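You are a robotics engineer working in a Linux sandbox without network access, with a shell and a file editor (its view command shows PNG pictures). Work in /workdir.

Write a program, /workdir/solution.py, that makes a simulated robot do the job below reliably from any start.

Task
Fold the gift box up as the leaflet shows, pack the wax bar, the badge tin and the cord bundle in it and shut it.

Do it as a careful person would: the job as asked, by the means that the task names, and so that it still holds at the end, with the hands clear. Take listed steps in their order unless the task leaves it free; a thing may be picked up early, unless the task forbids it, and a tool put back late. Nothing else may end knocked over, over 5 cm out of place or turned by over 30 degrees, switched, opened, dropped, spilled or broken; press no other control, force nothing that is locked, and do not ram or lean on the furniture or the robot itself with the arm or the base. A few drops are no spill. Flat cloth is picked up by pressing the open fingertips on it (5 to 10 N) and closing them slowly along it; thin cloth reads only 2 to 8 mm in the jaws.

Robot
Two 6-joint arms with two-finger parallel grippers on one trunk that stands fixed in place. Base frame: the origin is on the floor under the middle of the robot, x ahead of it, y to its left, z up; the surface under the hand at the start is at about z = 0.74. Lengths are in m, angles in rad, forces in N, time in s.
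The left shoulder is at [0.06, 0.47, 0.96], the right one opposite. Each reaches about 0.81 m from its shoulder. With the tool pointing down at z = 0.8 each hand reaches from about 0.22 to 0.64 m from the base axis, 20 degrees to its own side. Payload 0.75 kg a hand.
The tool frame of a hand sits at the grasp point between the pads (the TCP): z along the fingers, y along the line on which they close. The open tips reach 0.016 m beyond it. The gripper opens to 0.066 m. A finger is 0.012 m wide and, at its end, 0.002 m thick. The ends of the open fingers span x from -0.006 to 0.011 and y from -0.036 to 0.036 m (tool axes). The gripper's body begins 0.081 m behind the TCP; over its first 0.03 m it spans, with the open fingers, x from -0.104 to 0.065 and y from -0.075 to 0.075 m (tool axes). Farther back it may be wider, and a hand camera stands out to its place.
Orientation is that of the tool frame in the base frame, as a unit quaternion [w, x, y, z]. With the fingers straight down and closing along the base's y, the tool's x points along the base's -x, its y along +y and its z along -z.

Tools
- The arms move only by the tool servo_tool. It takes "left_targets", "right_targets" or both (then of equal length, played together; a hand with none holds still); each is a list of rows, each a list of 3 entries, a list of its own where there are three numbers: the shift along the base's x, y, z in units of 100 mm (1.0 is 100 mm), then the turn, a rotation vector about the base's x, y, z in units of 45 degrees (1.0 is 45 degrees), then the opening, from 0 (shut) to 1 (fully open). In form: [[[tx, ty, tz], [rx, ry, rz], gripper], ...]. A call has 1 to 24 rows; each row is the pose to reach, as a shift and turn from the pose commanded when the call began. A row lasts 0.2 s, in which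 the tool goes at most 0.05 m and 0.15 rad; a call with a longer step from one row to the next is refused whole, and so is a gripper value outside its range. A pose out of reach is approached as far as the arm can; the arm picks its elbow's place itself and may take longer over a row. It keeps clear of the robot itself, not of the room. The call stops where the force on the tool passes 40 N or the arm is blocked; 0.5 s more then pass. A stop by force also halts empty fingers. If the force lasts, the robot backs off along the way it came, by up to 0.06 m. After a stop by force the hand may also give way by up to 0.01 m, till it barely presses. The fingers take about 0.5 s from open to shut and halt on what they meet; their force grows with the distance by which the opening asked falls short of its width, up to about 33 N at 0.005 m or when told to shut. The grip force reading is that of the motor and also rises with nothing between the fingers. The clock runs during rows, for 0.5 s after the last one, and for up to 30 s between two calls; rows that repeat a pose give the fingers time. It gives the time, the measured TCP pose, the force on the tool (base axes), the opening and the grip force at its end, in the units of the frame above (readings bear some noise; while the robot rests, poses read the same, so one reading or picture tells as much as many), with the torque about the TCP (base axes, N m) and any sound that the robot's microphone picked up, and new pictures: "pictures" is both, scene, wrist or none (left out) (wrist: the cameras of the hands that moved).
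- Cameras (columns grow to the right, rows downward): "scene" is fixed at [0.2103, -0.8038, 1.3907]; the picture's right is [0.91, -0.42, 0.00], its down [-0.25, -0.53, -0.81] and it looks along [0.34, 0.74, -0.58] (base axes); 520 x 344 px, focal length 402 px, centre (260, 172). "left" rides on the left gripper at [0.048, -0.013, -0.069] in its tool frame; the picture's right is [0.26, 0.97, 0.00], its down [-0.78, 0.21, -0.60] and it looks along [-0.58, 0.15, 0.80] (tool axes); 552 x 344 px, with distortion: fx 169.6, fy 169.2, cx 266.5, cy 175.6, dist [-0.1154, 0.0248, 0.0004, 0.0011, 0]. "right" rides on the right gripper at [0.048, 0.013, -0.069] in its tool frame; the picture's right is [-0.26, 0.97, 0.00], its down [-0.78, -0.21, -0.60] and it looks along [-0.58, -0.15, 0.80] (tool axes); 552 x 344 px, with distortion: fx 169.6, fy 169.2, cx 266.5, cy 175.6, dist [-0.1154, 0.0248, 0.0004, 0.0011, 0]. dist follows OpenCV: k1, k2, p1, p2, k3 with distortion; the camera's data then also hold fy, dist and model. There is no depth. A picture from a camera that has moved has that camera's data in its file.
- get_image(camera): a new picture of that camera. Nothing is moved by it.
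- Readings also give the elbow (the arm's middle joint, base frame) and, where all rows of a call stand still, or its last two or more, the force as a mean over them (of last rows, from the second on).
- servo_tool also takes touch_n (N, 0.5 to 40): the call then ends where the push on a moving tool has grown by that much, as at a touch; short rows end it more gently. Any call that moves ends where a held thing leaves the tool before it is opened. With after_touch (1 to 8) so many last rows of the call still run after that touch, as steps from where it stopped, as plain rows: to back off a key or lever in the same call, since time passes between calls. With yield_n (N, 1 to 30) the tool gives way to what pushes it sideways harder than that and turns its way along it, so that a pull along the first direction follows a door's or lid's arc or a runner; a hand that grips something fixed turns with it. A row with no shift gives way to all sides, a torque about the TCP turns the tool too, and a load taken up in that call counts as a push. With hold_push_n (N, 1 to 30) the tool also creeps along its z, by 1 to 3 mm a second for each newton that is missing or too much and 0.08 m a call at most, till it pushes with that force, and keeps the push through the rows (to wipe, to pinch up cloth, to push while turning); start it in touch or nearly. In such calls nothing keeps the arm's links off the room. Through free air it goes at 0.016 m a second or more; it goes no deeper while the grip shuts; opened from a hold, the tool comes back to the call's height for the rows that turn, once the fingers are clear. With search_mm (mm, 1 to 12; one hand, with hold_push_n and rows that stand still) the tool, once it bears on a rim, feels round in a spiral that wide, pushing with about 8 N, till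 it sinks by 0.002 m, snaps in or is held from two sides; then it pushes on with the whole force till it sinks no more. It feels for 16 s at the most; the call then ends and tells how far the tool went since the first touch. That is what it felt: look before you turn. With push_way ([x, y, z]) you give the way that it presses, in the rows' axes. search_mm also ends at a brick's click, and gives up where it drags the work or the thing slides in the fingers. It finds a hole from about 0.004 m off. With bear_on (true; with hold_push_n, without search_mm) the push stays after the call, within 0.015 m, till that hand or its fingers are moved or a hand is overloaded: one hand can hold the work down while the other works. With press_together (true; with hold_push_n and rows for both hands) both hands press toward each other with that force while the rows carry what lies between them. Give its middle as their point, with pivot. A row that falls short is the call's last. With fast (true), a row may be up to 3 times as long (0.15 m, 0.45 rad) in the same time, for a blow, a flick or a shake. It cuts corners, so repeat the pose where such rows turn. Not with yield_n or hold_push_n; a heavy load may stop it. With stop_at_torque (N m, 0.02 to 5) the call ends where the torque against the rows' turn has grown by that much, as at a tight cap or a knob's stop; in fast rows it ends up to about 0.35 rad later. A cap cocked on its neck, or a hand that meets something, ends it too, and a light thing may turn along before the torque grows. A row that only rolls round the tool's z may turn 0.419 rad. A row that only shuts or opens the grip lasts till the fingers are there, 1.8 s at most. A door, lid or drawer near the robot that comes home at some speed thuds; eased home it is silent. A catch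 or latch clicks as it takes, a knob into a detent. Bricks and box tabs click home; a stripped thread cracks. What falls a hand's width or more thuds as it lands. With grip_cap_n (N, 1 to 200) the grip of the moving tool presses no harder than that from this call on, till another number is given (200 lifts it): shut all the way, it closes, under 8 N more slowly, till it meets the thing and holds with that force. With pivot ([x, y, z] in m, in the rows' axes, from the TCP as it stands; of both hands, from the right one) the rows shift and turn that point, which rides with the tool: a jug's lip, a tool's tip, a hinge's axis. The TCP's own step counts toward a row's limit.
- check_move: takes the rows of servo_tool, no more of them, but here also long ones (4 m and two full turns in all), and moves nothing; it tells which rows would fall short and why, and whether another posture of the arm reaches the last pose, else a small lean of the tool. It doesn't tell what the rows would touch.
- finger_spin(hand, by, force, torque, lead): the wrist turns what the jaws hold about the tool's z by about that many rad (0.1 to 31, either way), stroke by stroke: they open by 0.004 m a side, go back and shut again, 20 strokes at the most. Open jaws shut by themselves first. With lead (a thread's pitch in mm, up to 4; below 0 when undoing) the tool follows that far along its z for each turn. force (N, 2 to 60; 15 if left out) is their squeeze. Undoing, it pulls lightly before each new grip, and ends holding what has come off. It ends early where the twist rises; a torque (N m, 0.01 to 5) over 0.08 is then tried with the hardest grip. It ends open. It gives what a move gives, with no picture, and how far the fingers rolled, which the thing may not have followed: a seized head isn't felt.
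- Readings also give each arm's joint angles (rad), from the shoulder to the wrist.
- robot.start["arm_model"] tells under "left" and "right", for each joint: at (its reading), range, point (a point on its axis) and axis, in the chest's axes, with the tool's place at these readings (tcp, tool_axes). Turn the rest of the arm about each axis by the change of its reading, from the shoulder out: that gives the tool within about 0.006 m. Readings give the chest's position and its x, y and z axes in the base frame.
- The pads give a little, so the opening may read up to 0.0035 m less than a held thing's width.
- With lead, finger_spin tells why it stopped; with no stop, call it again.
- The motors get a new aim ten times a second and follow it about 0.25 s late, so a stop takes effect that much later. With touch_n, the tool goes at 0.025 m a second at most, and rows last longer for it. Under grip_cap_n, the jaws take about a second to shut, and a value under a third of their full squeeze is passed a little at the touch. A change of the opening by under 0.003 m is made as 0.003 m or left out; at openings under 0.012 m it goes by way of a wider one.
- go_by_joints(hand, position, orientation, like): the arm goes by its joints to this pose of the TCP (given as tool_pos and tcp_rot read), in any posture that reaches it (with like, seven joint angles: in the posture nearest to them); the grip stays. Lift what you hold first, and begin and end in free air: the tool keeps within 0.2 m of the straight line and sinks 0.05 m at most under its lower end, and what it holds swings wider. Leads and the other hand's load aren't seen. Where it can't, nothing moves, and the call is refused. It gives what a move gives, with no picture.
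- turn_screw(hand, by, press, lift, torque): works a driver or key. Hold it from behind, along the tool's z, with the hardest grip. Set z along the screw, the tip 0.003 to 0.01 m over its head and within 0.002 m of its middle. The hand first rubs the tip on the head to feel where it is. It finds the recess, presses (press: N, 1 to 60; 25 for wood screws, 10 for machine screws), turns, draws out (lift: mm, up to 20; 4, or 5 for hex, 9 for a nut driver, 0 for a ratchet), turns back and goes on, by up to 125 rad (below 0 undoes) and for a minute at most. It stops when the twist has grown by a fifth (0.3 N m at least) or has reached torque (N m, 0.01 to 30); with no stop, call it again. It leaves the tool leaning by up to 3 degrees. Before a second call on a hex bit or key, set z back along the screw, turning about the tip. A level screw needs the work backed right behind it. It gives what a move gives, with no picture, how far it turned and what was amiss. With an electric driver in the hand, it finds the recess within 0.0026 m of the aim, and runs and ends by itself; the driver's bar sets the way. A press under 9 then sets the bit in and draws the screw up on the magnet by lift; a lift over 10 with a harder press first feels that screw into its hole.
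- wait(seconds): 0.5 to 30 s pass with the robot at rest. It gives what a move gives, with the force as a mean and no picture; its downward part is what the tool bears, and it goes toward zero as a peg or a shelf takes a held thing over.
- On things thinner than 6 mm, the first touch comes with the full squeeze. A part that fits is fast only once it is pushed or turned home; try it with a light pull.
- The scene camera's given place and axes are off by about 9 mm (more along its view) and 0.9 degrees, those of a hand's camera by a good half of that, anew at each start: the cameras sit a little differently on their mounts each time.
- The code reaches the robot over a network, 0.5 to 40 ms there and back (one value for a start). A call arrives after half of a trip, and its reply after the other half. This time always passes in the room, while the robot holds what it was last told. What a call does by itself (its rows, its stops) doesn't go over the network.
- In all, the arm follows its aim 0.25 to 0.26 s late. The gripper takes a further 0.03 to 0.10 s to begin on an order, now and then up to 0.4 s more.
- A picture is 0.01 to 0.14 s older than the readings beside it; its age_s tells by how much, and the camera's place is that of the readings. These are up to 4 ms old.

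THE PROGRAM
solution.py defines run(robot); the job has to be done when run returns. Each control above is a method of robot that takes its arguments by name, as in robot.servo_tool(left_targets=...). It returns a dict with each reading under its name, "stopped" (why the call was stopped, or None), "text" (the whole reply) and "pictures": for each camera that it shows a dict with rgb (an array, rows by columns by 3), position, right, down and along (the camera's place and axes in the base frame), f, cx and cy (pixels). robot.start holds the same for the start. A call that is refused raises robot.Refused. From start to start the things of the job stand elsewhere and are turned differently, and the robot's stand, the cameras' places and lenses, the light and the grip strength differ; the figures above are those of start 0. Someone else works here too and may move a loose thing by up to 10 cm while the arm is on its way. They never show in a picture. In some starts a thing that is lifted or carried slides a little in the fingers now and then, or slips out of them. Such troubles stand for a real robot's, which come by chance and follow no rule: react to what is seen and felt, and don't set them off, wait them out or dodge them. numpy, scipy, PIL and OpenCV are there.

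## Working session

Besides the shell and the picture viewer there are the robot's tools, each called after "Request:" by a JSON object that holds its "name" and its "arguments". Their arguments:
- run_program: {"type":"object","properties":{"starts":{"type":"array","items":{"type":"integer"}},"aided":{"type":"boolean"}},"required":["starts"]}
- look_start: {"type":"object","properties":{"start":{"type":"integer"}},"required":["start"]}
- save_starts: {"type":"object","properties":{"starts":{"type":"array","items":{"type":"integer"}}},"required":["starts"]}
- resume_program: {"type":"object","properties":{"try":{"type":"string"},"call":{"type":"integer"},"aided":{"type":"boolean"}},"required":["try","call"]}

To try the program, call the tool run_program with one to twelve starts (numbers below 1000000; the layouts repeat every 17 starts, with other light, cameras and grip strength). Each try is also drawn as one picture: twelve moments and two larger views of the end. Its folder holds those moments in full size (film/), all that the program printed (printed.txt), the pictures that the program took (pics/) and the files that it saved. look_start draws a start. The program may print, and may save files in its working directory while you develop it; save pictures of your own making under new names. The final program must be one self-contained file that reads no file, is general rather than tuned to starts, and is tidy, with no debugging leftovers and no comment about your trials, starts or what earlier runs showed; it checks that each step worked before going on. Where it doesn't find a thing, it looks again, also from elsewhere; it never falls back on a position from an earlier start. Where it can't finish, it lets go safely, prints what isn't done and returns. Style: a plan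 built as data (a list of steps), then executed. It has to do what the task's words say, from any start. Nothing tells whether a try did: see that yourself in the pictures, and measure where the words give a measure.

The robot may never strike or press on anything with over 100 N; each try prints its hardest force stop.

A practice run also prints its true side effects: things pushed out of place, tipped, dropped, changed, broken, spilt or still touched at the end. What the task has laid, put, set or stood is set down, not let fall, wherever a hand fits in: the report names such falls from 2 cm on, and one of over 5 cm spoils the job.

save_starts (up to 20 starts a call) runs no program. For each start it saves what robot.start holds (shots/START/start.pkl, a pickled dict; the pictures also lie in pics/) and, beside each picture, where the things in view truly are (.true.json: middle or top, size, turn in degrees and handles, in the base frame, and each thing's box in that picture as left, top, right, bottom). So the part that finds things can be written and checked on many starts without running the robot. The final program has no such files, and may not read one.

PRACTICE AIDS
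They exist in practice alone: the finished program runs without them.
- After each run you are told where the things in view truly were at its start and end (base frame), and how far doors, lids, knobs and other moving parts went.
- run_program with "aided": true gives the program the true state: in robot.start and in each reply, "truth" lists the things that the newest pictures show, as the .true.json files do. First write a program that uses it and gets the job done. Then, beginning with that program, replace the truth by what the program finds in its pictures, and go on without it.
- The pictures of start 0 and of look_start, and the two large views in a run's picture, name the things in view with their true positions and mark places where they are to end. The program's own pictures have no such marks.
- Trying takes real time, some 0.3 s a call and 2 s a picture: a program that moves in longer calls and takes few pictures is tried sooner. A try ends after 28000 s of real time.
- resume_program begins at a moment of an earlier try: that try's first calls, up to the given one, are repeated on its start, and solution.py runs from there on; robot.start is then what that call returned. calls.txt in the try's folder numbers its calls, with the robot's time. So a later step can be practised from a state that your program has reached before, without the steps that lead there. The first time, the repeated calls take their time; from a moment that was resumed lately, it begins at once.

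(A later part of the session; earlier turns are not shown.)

```bash
cd /workdir && ls && wc -l src/*.py exp/*.py && cat build.sh && cat src/a_geom.py src/b_box.py
```

```text
build.sh
exp
old
pics
runs
shots
solution.py
src
start0
w
   81 src/a_geom.py
  115 src/b_box.py
  124 src/c_cam.py
   65 src/d_kin.py
  190 src/e_track.py
  181 src/f_arm.py
  264 src/g_job.py
  103 exp/devkit.py
   16 exp/e1.py
   38 exp/e10.py
   31 exp/e2.py
   21 exp/e3.py
   32 exp/e4.py
   41 exp/e5.py
   32 exp/e6.py
   30 exp/e7.py
   19 exp/e8.py
   13 exp/e9.py
   17 exp/f1.py
   10 exp/f2.py
    5 exp/guard.py
   59 exp/lib0.py
  135 exp/lib1.py
    1 exp/poses10.py
 1623 total
#!/bin/bash
# build.sh EXP [RUNDIR STEP [FROM]]
cd /workdir; cat src/[a-h]_*.py exp/devkit.py exp/$1.py > solution.py
python3 - "$@" >> solution.py <<'Q'
import sys,pickle
if len(sys.argv)>2:
    n,st=pickle.load(open(f'/workdir/runs/{sys.argv[2]}/states.pkl','rb'))[sys.argv[3]]
    print('STATE=',repr(st)); print('FROM=',repr(sys.argv[-1])); print('resume',sys.argv[2],'call',n,file=sys.stderr)
else: print('STATE=None')
Q
grep -n "while " src/*.py exp/$1.py | grep -v '#' | grep -v '"""'
true
import re
from collections import namedtuple

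import cv2
import numpy as np
from scipy.linalg import block_diag
from scipy.ndimage import map_coordinates
from scipy.spatial.transform import Rotation

# ---------------------------------------------------------------- geometry
# Lengths are in mm and angles in degrees; poses are 4 x 4 matrices.

TABLE_Z = 740.0
X, Y, Z = np.eye(3)


def vec(*values):
    return np.array(values, float)


def unit(v):
    return v / np.maximum(np.linalg.norm(v, axis=-1, keepdims=True), 1e-9)


def rot(axis, angle=None):
    """Rotation by an angle about an axis, or by a rotation vector."""
    v = np.asarray(axis, float)
    if angle is not None:
        v = unit(v) * angle
    return cv2.Rodrigues(np.radians(v))[0]


def rotvec(R):
    return Rotation.from_matrix(R[:3, :3]).as_rotvec(degrees=True)


def pose(R=None, p=None):
    T = np.eye(4)
    if R is not None:
        T[:3, :3] = R
    if p is not None:
        T[:3, 3] = p
    return T


def inv(T):
    return pose(T[:3, :3].T, -T[:3, :3].T @ T[:3, 3])


def apply(T, points):
    return np.asarray(points, float) @ T[:3, :3].T + T[:3, 3]


def turn_about(point, axis, angle):
    R = rot(axis, angle)
    return pose(R, point - R @ point)


def flat_pose(x, y, yaw, z=TABLE_Z):
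    return pose(rot(Z, yaw), (x, y, z))


def yaw_of(T):
    return np.degrees(np.arctan2(T[1, 0], T[0, 0]))


def wrap(angle, period=360.0):
    return (angle + period / 2) % period - period / 2


def blend(A, B, t, point):
    """A pose between two others, with this point of their own frame on a straight line."""
    R = rot(t * rotvec(B[:3, :3] @ A[:3, :3].T)) @ A[:3, :3]
    return pose(R, (1 - t) * apply(A, point) + t * apply(B, point) - R @ point)


def orthonormal(R):
    u, _, vt = np.linalg.svd(R)
    return u @ vt


# ---------------------------------------------------------------- the box
# Box frame: origin on the table under the middle of the floor, y toward the lid.

CARD = 3.0
HALF_W, HALF_D, WALL = 76.5, 81.5, 51.0
EAR_Y, TOP_Y, INNER_Y, LID_Y, FLAP_Y, WING_X = 78.2, 132.6, 139.3, 132.4, 285.0, 72.0


def band(x0, y0, x1, y1):
    return [(-x0, y0), (x0, y0), (x1, y1), (-x1, y1)]


def make_panels():
    """name: (parent, point on the crease, way from the crease into the panel, outline)."""
    panels = {
        'floor': (None, None, None, band(HALF_W, -HALF_D, HALF_W, HALF_D)),
        'front': ('floor', (0, -HALF_D), (0, -1), band(HALF_W, -HALF_D, HALF_W, -TOP_Y)),
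        'rim': ('front', (0, -TOP_Y), (0, -1), band(73.5, -TOP_Y, 73.5, -INNER_Y)),
        'inner': ('rim', (0, -INNER_Y), (0, -1), band(73.0, -INNER_Y, 70.5, -187.5)),
        'back': ('floor', (0, HALF_D), (0, 1), band(HALF_W, HALF_D, HALF_W, LID_Y)),
        'lid': ('back', (0, LID_Y), (0, 1), band(WING_X, LID_Y, WING_X, FLAP_Y)),
        'flap': ('lid', (0, FLAP_Y), (0, 1), band(67.0, FLAP_Y, 55.5, 328.0)),
    }
    wing = [(WING_X, 138), (82, 141), (92, 148), (104, 163), (115, 186), (115, 262), (WING_X, 279)]
    for s, tag in ((1, '+'), (-1, '-')):
        def mirror(outline, sy=1):
            return [(s * x, sy * y) for x, y in outline]
        side = [(HALF_W, -EAR_Y), (127.5, -EAR_Y), (127.5, EAR_Y), (HALF_W, EAR_Y)]
        panels['side' + tag] = ('floor', (s * HALF_W, 0), (s, 0), mirror(side))
        for sy, name, end in ((-1, 'front ear', 138.0), (1, 'back ear', 136.0)):
            ear = [(79.5, EAR_Y), (125.5, EAR_Y), (125.5, end - 20), (116.5, end), (79.5, end)]
            panels[name + tag] = ('side' + tag, (s * 102.5, sy * EAR_Y), (0, sy), mirror(ear, sy))
        panels['wing' + tag] = ('lid', (s * WING_X, 209), (s, 0), mirror(wing))
        tab = [(25, -187.5), (58, -187.5), (56, -190.5), (27, -190.5)]
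        panels['tab' + tag] = ('inner', (s * 41.5, -187.5), (0, -1), mirror(tab))
    return panels


class Panel:
    """A convex piece of the flat blank and the crease that it hangs on."""

    def __init__(self, parent, point, way, outline):
        self.parent = parent
        corners = np.array(outline, float)
        ahead = np.roll(corners, -1, 0)
        if np.sum(corners[:, 0] * ahead[:, 1] - corners[:, 1] * ahead[:, 0]) < 0:
            corners = corners[::-1]
        self.corners = corners
        self.edges = np.roll(corners, -1, 0) - corners
        self.normals = unit(self.edges[:, ::-1] * (1, -1))
        self.offsets = np.sum(self.normals * corners, 1)
        if parent:
            self.point = vec(*point, CARD / 2)
            self.way = vec(*way, 0)
            self.axis = np.cross(self.way, Z)

    def outside(self, xy):
        """How far flat points lie outside the outline (negative inside)."""
        return np.max(xy @ self.normals.T - self.offsets, -1)


PANELS = {name: Panel(*data) for name, data in make_panels().items()}


def panel_poses(angles):
    """For each panel, the move from its place in the flat blank to its folded place."""
    poses = {}
    for name, panel in PANELS.items():
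        if panel.parent is None:
            poses[name] = np.eye(4)
        elif angles.get(name):
            poses[name] = poses[panel.parent] @ turn_about(panel.point, panel.axis, angles[name])
        else:
            poses[name] = poses[panel.parent]
    return poses


def hangs_on(name, crease):
    return name is not None and (name == crease or hangs_on(PANELS[name].parent, crease))


def edge_points(step=5.0):
    """Points along the cuts and creases of the flat blank: panel index, place, outward normal, is a crease."""
    rows = []
    for i, (name, panel) in enumerate(PANELS.items()):
        children = [p for p in PANELS.values() if p.parent == name]
        for corner, edge, normal in zip(panel.corners, panel.edges, panel.normals):
            count = int(np.linalg.norm(edge) / step)
            for t in (np.arange(count) + 0.5) / max(count, 1):
                point = corner + t * edge
                beyond = point + 0.5 * normal
                if panel.parent is None or PANELS[panel.parent].outside(beyond) > 0:
                    creased = any(child.outside(beyond) <= 0 for child in children)
                    rows.append((i, (*point, CARD / 2), (*normal, 0), creased))
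    return [np.array(column) for column in zip(*rows)]


CREASES = [name for name in PANELS if name != 'floor' and not name.startswith('tab')]
EDGE_PANEL, EDGE_POINT, EDGE_NORMAL, EDGE_CREASED = edge_points()
EDGE_MOVES = np.array([[hangs_on(name, crease) for crease in CREASES] for name in PANELS])[EDGE_PANEL]


def first_hit(poses, eye, points):
    """Share of the way from the eye to each point at which the ray first meets card."""
    nearest = np.full(len(points), np.inf)
    for name, panel in PANELS.items():
        back = inv(poses[name])
        start = apply(back, eye)
        ray = apply(back, points) - start
        t = (CARD / 2 - start[2]) / np.where(abs(ray[:, 2]) < 1e-6, 1e-6, ray[:, 2])
        hit = (t > 0) & (panel.outside(start[:2] + t[:, None] * ray[:, :2]) < 0)
        nearest = np.where(hit, np.minimum(nearest, t), nearest)
    return nearest
```

```bash
cd /workdir && cat src/f_arm.py src/g_job.py
```

```text
# ---------------------------------------------------------------- moving an arm

OPEN = 65.9
NO_PUSH = np.zeros(3)
Stop = namedtuple('Stop', 'pose opening push', defaults=(None, None, None))  # None: stays as it is


class Trouble(Exception):
    """A step did not go as it should."""


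def grip_pose(point, toward, lean=0.0, roll=0.0, ahead=0.0):
    """The tool with its fingertips at a point and its body leaning `toward` a level direction.

    With roll 0 or 180 the jaws close along that direction, and the point lies so far `ahead` of their middle.
    """
    toward = unit(vec(toward[0], toward[1], 0))
    tilt = rot(np.cross(Z, toward), lean)
    R = tilt @ rot(Z, roll) @ np.array([np.cross(Z, toward), toward, -Z]).T
    return pose(R, vec(*point) - ahead * tilt @ toward - R @ TIP)


def tip_of(tool):
    return apply(tool, TIP)


def raised(tool, height):
    return pose(p=height * Z) @ tool


def ease(side, poses):
    """How far (degrees) a run of tool poses stays from the joints' limits and from a stretched wrist."""
    qs = [joints_for(side, tool) for tool in poses]
    if any(q is None for q in qs) or np.abs(np.diff(qs, axis=0)).max(initial=0) > 180:
        return -90.0
    return min(min(joint_margin(q), q[4] - 8) for q in qs)


class Arm:
    """Moves one hand to true poses: allows for the joints' reading errors, sag and friction."""

    def __init__(self, robot, side):
        self.robot, self.side = robot, side
        self.estimate = None
        self.read(robot.start)
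        self.aim_joints, self.aim_opening = self.joints, self.opening
        self.push, self.trim, self.heading = NO_PUSH, np.zeros(6), np.zeros(6)
        self.friction = 0.75 * FRICTION
        self.sent, self.laden = None, False

    def read(self, reply):
        q = np.degrees(np.delete(reply[self.side + '_joint angles'], 2))
        finer = joints_for(self.side, pose(tool_at(self.side, q)[:3, :3], 1000 * vec(*reply[self.side + '_tool_pos'])), q)
        self.joints = q if finer is None or np.abs(finer - q).max() > 0.5 else finer
        self.opening = 1000 * reply[self.side + '_gripper_width']
        self.grip = reply[self.side + '_grip_force']
        self.force = vec(*reply[self.side + '_ft_force'])

    @property
    def offsets(self):
        return self.estimate.offsets(self.side)

    @property
    def tool(self):
        return tool_at(self.side, self.joints + self.offsets)

    @property
    def aim(self):
        return tool_at(self.side, self.aim_joints + self.offsets)

    def synchronise(self):
        """Give the arm a command that is known exactly, where it stands."""
        self.sent = tool_at(self.side, self.aim_joints - give(self.side, self.aim_joints, NO_PUSH))
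        x, y, z, w = Rotation.from_matrix(self.sent[:3, :3]).as_quat()
        self.read(self.robot.go_by_joints(hand=self.side, position=list(self.sent[:3, 3] / 1000), orientation=[w, x, y, z]))
        self.exact = True

    def play(self, rows, pictures, options):
        """One call with rows of (joints, opening, push); gives the reply and how many rows were played."""
        targets = []
        for q, opening, push in rows:
            self.heading = np.clip(self.heading + (q - self.aim_joints) / 0.15, -1, 1)
            self.aim_joints, self.aim_opening, self.push = q, opening, push
            command = tool_at(self.side, q + self.trim - give(self.side, q, push) + self.friction * self.heading)
            shift, turn = (command - self.sent)[:3, 3], rotvec(command @ inv(self.sent))
            targets.append([list(shift / 100), list(turn / 45), float(np.clip(opening / OPEN, 0, 1))])
        reply = self.robot.servo_tool(**{self.side + '_targets': targets}, pictures=pictures, **options)
        self.sent = command
        self.read(reply)
        if not reply['stopped'] and not re.search('out of reach|fell short|falls short', reply['text']):
            return reply, len(rows)
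        self.aim_joints, self.aim_opening, self.push = self.joints, self.opening, NO_PUSH
        self.heading, self.exact = np.zeros(6), False
        self.sent = tool_at(self.side, self.joints)
        row = re.search(r'stopped in row (\d+)', reply['text'])
        if row and 'held thing left' in reply['text'] and not self.laden:
            return reply, int(row.group(1))
        raise Trouble(f"the {self.side} arm halted: {reply['stopped'] or 'out of reach'}")

    def send(self, rows, pictures='none', **options):
        reply, done = self.play(rows[:24], pictures, options)
        if done == len(rows):
            return reply
        if done < min(len(rows), 24):
            q, opening, push = rows[done]
            rows = self.rows([Stop(tool_at(self.side, q + self.offsets), opening, push)], 10, 3) + rows[done + 1:]
            done = 0
        return self.send(rows[done:], pictures, **options)

    def rows(self, stops, speed, turn):
        rows, q = [], self.aim_joints + self.offsets
        last = Stop(self.aim, self.aim_opening, self.push)
        for stop in stops:
            stop = Stop(*(old if new is None else new for old, new in zip(last, stop)))
            count = int(max(np.linalg.norm(tip_of(stop.pose) - tip_of(last.pose)) / speed,
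                            np.linalg.norm(rotvec(stop.pose @ inv(last.pose))) / turn,
                            np.linalg.norm(stop.push - last.push) / 10)) + 1
            for t in np.arange(1, count + 1) / count:
                q = joints_for(self.side, blend(last.pose, stop.pose, t, TIP), q)
                if joint_margin(q) < -2:
                    raise Trouble(f'a pose is out of the {self.side} arm\'s reach')
                rows.append((q - self.offsets, (1 - t) * last.opening + t * stop.opening, (1 - t) * last.push + t * stop.push))
            last = stop
        return rows

    def follow(self, *stops, speed=25.0, turn=5.5, **options):
        """Go through the stops; speed (mm) and turn (degrees) are for each fifth of a second."""
        return self.send(self.rows(stops, speed, turn), **options)

    def travel(self, target, opening=None, height=90.0):
        """Go to a pose with the fingertips at least so high over the table on the way."""
        def up(tool):
            return raised(tool, max(TABLE_Z + height - tip_of(tool)[2], 0))

        start, end = up(self.aim), up(target)
        if tip_of(start)[2] > tip_of(self.aim)[2] + 1:
            self.follow(Stop(start, push=NO_PUSH))
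        if not self.exact:
            self.synchronise()
        q0, q1 = self.aim_joints + self.offsets, joints_for(self.side, end)
        if joint_margin(q1) < -2:
            raise Trouble(f'a pose is out of the {self.side} arm\'s reach')
        stops, count = [], int(np.abs(q1 - q0).max() / 12) + 1
        for t in np.arange(1, count + 1) / count:
            tool = tool_at(self.side, q0 + t * (q1 - q0))
            level = raised(tool, (1 - t) * tip_of(start)[2] + t * tip_of(end)[2] - tip_of(tool)[2])
            stops.append(Stop(level if joint_margin(joints_for(self.side, level, q0 + t * (q1 - q0))) > 0 else tool, opening))
        self.follow(*stops, Stop(target), speed=32, turn=6.2)
        self.learn()

    def learn(self):
        """In free air: put what the joints lag behind down to friction and to sag."""
        lag = np.clip(self.aim_joints - self.joints, -0.6, 0.6)
        self.friction = np.clip(self.friction + 0.3 * lag * self.heading, 0.2 * FRICTION, 1.5 * FRICTION)
        self.trim = 0.7 * self.trim + 0.3 * lag

    def approach(self, above, target, within=1.2):
        """Come down to a pose in free air; what the joints miss it by is allowed for in another run-up."""
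        for _ in range(4):
            self.follow(Stop(above, push=NO_PUSH), Stop(target), speed=10)
            if np.linalg.norm(tip_of(self.tool) - tip_of(target)) < within:
                return
            self.trim = np.clip(self.trim + 0.8 * (self.aim_joints - self.joints), -1.2, 1.2)

    def press(self, target, force):
        """Set the fingertips down and bear on them with so many newtons."""
        self.follow(Stop(target), Stop(push=-force * Z), speed=4)
        for _ in range(4):
            missing = force - self.force[2]
            if abs(missing) < 3:
                return
            self.follow(Stop(push=self.push - 0.8 * missing * Z))
        if self.force[2] < 0.5 * force:
            raise Trouble(f'the {self.side} hand found nothing to press on')

    def wait(self, seconds):
        self.read(self.robot.wait(seconds=seconds))

    def pictures(self, which='wrist'):
        reply = self.follow(Stop(), pictures=which)
        return [Picture(name, data, self.joints) for name, data in reply['pictures'].items()]


# ---------------------------------------------------------------- the job

SET = 0.58  # share of a held bend that a crease keeps
REACH = {'side': 51.0, 'inner': 55.0, 'flap': 43.0, 'wing': 43.0}  # from a flap's crease to its free edge
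STAND_X, LEAFLET_X, STAND_TOP = 185.0, 680.0, 835.0  # the free table lies between the robot's stand and the leaflet


def cosd(angle):
    return np.cos(np.radians(angle))


def sind(angle):
    return np.sin(np.radians(angle))


def corners(xs, ys, zs):
    return [(x, y, z) for x in xs for y in ys for z in zs]


HAND_BODY = np.array(corners((-28, 28), (-75, 0, 75), (-72, -95)) + corners((65,), (-30, 30), (-60, -88))
                     + corners((-104,), (-28, 28), (-80, -130)) + corners((-35, 35), (-35, 35), (-130, -180, -230)))


def room(side, poses):
    """How freely (about degrees) a hand takes these poses, for its joints, the stand and the leaflet."""
    body = np.vstack([apply(tool, HAND_BODY) for tool in poses])
    stand = np.maximum(body[:, 0] - STAND_X, body[:, 2] - STAND_TOP).min()
    return min(ease(side, poses), stand / 2, (LEAFLET_X - body[:, 0].max()) / 2)


class Flap:
    """Tool poses, in the box frame, for raising a flap that lies on the table."""

    def __init__(self, crease, roll):
        panel = PANELS['rim' if crease == 'inner' else crease]
        self.point, self.way, self.roll = panel.point, panel.way, roll
        self.length = REACH[crease.rstrip('+-')]

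    def at(self, out, height):
        return self.point + out * self.way + (height - CARD / 2) * Z

    def by_outer_tip(self, out, height, lean, opening):
        return grip_pose(self.at(out, height), -self.way, lean, self.roll, -opening / 2)

    def by_inner_tip(self, inset, height, lean, opening):
        return grip_pose(self.at(-inset, CARD + height + 2.2 * max(sind(lean), 0)), -self.way, lean, self.roll, opening / 2)

    def pinch(self, radius, angle):
        return grip_pose(self.at(radius * cosd(angle), CARD / 2 + radius * sind(angle)), -self.way, angle - 90, self.roll)

    def sweep(self):
        return [self.by_inner_tip(15, 0, 40, OPEN)] + [self.pinch(24, angle) for angle in range(135, 44, -15)]

    def levering(self, inset, lean):
        """With the inner tip on the blank and the flap's edge on the outer finger: the flap's angle and the opening."""
        lead = np.degrees(np.arcsin((CARD / 2 + inset * sind(lean)) / self.length))
        return lean + lead, inset * cosd(lean) + self.length * cosd(lead)


class Job:
    def __init__(self, robot):
        self.robot = robot
        self.arms = {side: Arm(robot, side) for side in ('right', 'left')}
        self.first = [Picture(name, robot.start['pictures'][name], self.arms[name].joints if name in self.arms else None)
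                      for name in ('scene', 'right', 'left')]
        self.estimate = Estimate({p.name: fit_mount(p.name, [(p, self.arms[p.name].opening)])[0] for p in self.first[1:]})
        for arm in self.arms.values():
            arm.estimate = self.estimate
            arm.synchronise()

    @property
    def box(self):
        return self.estimate.box

    @property
    def angles(self):
        return self.estimate.angles

    @property
    def right(self):
        return self.arms['right']

    @property
    def left(self):
        return self.arms['left']

    # ------------------------------------------------------------ looking

    def refind(self, pictures, shift, turn):
        estimate = self.estimate
        for place in estimate.search(pictures, shift, turn):
            before = estimate.x.copy(), estimate.P.copy()
            estimate.expect_box(place, 15, 5)
            if any([estimate.update(picture) for picture in pictures]):
                return True
            estimate.x, estimate.P = before
        return False

    def glance(self, arm, which='wrist'):
        return any([self.estimate.update(picture) for picture in arm.pictures(which)])

    def look(self, arm, which='wrist'):
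        """Bring the estimate up to date; where the box is not as expected, search for it, also from higher up."""
        if self.glance(arm, which):
            return
        for attempt in range(3):
            if self.refind(arm.pictures('both'), 140, 36):
                return
            arm.travel(grip_pose(tip_of(arm.aim) * (1, 1, 0) + (-20 * attempt, 0, TABLE_Z + 150), Y), OPEN)
        raise Trouble('the box is not to be seen')

    def find_box(self):
        self.estimate.expect_box(flat_pose(450, -150, 0), 15, 5)
        if not self.refind(self.first, 220, 180):
            raise Trouble('the box is not to be seen')
        self.near, self.far = '+-' if self.box[0, 0] < 0 else '-+'

    def park(self, arm):
        out = 1 if arm.side == 'left' else -1
        arm.travel(grip_pose((330, 380 * out, TABLE_Z + 170), Y), OPEN, 150)

    def easiest(self, arm, options, poses):
        """The option whose poses suit the arm best."""
        def merit(option):
            run = poses(option)
            q = joints_for(arm.side, run[0])
            return min(room(arm.side, run), 15) - (9 if q is None else np.abs(q - arm.aim_joints).max() / 60)
        return max(options, key=merit)

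    # ------------------------------------------------------------ moving the box

    def place_for(self, crease, yaws):
        """A place for the box at which the right hand can work this crease freely."""
        poses = np.array(list(panel_poses(self.angles).values()))[EDGE_PANEL[::4]]
        card = np.einsum('nij,nj->ni', poses[:, :3, :3], EDGE_POINT[::4]) + poses[:, :3, 3]
        sweeps = [Flap(crease, roll).sweep() for roll in (0, 180)]

        def merit(box):
            spread = apply(box, card)
            border = min(spread[:, 0].min() - STAND_X, LEAFLET_X - spread[:, 0].max(), spread[:, 1].min() + 830) / 2 + 10
            free = max(room('right', [box @ tool for tool in sweep]) for sweep in sweeps)
            way = np.linalg.norm((box - self.box)[:2, 3]) + 3 * abs(wrap(yaw_of(box) - yaw_of(self.box)))
            return min(free, border, 16) - way / 100 - max(spread[:, 1].max() + 80, 0) / 10
        hinge = inv(pose(p=PANELS[crease].point * (1, 1, 0)))
        places = [flat_pose(x, y, yaw) @ hinge for x in (365, 385, 405) for y in range(-560, -230, 45) for yaw in yaws]
        return max(places, key=merit)

    def drag_box(self, arm, target):
        """Slide the flat blank, stretch by stretch, with the fingertips pressed on it."""
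        def on_card(spot, height):
            return grip_pose(apply(self.box, (*spot, CARD + height)), Y)
        for _ in range(9):
            if np.linalg.norm((target - self.box)[:2, 3]) < 20:
                return
            spot = min(((0, -30), (0, 30), (0, 190), (0, 230)),
                       key=lambda xy: abs(np.linalg.norm(apply(self.box, (*xy, 0)) - shoulder_of(arm.side)) - 450))
            arm.travel(on_card(spot, 55), OPEN, 55)
            self.look(arm)
            arm.follow(Stop(on_card(spot, 40)), Stop(on_card(spot, 6)))
            arm.press(on_card(spot, 0), 15)
            shift = (target - self.box)[:3, 3] * (1, 1, 0)
            shift = unit(shift) * min(np.linalg.norm(shift), 140)
            arm.follow(Stop(pose(p=shift + 8 * unit(shift)) @ arm.aim), speed=12)
            self.estimate.expect_box(pose(p=shift) @ self.box, 14, 4)
            arm.follow(Stop(arm.tool, push=NO_PUSH), Stop(raised(arm.tool, 75)))
            self.look(arm, 'both')
        raise Trouble('the box does not slide')

    def carry_box(self, arm, wall, *places):
        """Slide the box through some places by a standing wall."""
        def on_wall(box, roll, height=0):
            return raised(box @ Flap(wall, roll).pinch(24, 90), height)
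        roll = self.easiest(arm, (0, 180), lambda r: [on_wall(box, r, 30) for box in (self.box, *places)])
        arm.travel(on_wall(self.box, roll, 55), 50, 75)
        self.look(arm)
        arm.follow(Stop(on_wall(self.box, roll)))
        arm.follow(Stop(opening=0))
        arm.follow(*(Stop(on_wall(box, roll)) for box in places), speed=16, turn=3)
        arm.follow(Stop(opening=50), Stop(), Stop(raised(arm.aim, 55)))
        self.estimate.expect_box(places[-1], 6, 3)
        self.look(arm, 'both')

    # ------------------------------------------------------------ folding

    def look_at_flap(self, arm, flap):
        arm.travel(self.box @ flap.by_outer_tip(flap.length - 10, 80, 0, OPEN), OPEN, 70)
        self.look(arm)

    def pry(self, arm, flap):
        """Lift a flat flap: one fingertip holds the blank down while the other finger levers the edge up."""
        def fork(lean, opening=OPEN, height=0):
            return self.box @ flap.by_inner_tip(inset, height, lean, opening)

        def lever(lean, push):
            span = flap.levering(inset, lean)[1]
            return Stop(fork(lean, span), span - 6 + 0.03 * lean, push - 4 * self.box[:3, :3] @ flap.way)
        level = -2.0
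        for _ in range(8):
            inset = OPEN - flap.length - 2.8
            arm.follow(Stop(fork(level, height=30), OPEN), Stop(fork(level, height=10)))
            self.look(arm)
            arm.approach(fork(level, height=25), fork(level, height=3), 1.6)
            arm.press(fork(level), 23)
            push, before = arm.push, self.box
            inset = (flap.point - apply(inv(self.box), tip_of(arm.tool))) @ flap.way + OPEN / 2
            arm.follow(lever(level, push), Stop(), Stop(), Stop())
            gripped = arm.grip > 7
            if gripped:
                arm.follow(*(lever(lean, push) for lean in np.linspace(level, 6, 10)[1:]))
                if arm.grip > 5:
                    break
            self.estimate.expect_box(before, 3, 1)
            self.glance(arm)
            slid = -apply(inv(before), self.box[:3, 3]) @ flap.way
            level += 0.8 if slid > 1.5 and not gripped else -0.6
            arm.follow(Stop(push=NO_PUSH), Stop(raised(arm.aim, 15)))
        else:
            return
        leans = [lean for lean in range(8, 45, 4) if flap.levering(inset, lean)[0] < 56]
        arm.follow(*(lever(lean, push + lean / 12 * Z) for lean in leans), turn=2.1)
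        arm.wait(8)
        arm.follow(*(lever(lean, push + 6 * Z) for lean in leans[:-7:-1]))
        arm.follow(Stop(push=NO_PUSH), Stop(raised(arm.aim, 4), OPEN), Stop(), Stop(raised(arm.aim, 60)))

    def bend(self, arm, flap, rest, angle=135):
        """Pinch a flap that stands off the table and bend it over, long enough for the crease to set."""
        out, height = flap.length * cosd(rest), flap.length * sind(rest)
        if rest < 55:
            first, depth = 45, min((height - 4) / sind(50), flap.length - 20)
            tip = (out - depth * cosd(50), height - depth * sind(50))
            entry = [self.box @ flap.by_outer_tip(*place, -45, 44) for place in ((out + 12, 50), (out + 8, tip[1]), tip)]
        else:
            first, depth = max(rest, 70), flap.length - 22
            entry = [self.box @ flap.pinch(radius, first) for radius in (flap.length + 15, flap.length - depth)]
        radius = flap.length - depth
        arm.follow(Stop(entry[0], 44))
        arm.follow(*map(Stop, entry[1:]), speed=8)
        arm.follow(Stop(self.box @ flap.pinch(radius, first), 14), Stop(opening=0), Stop(), Stop(), speed=4)
        if not 0.5 < arm.opening < 9:
            print('pinch?', arm.opening)
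        arc = [Stop(self.box @ flap.pinch(radius, a), push=-5 * Z) for a in np.linspace(first, angle, 7)[1:]]
        arm.follow(*arc, turn=2.2)
        arm.wait(10)
        arm.follow(Stop(self.box @ flap.pinch(radius, 108), push=NO_PUSH), Stop(self.box @ flap.pinch(radius, 85)))
        arm.follow(Stop(opening=40), Stop(), Stop(raised(arm.aim, 50)))

    def fold(self, crease, wanted):
        """Stand up a flap that lies on the table."""
        arm = self.right
        flap = self.easiest(arm, [Flap(crease, roll) for roll in (0, 180)], lambda f: [self.box @ t for t in f.sweep()])
        for _ in range(4):
            self.look_at_flap(arm, flap)
            rest = self.angles[crease]
            if rest >= wanted:
                return
            if rest < 19:
                self.pry(arm, flap)
            else:
                self.bend(arm, flap, rest)
            self.estimate.expect_box(self.box, 6, 2)
            self.estimate.expect_crease(crease, SET * (50 if rest < 19 else 132), 12)
        raise Trouble(f'the {crease} does not stay up')
```

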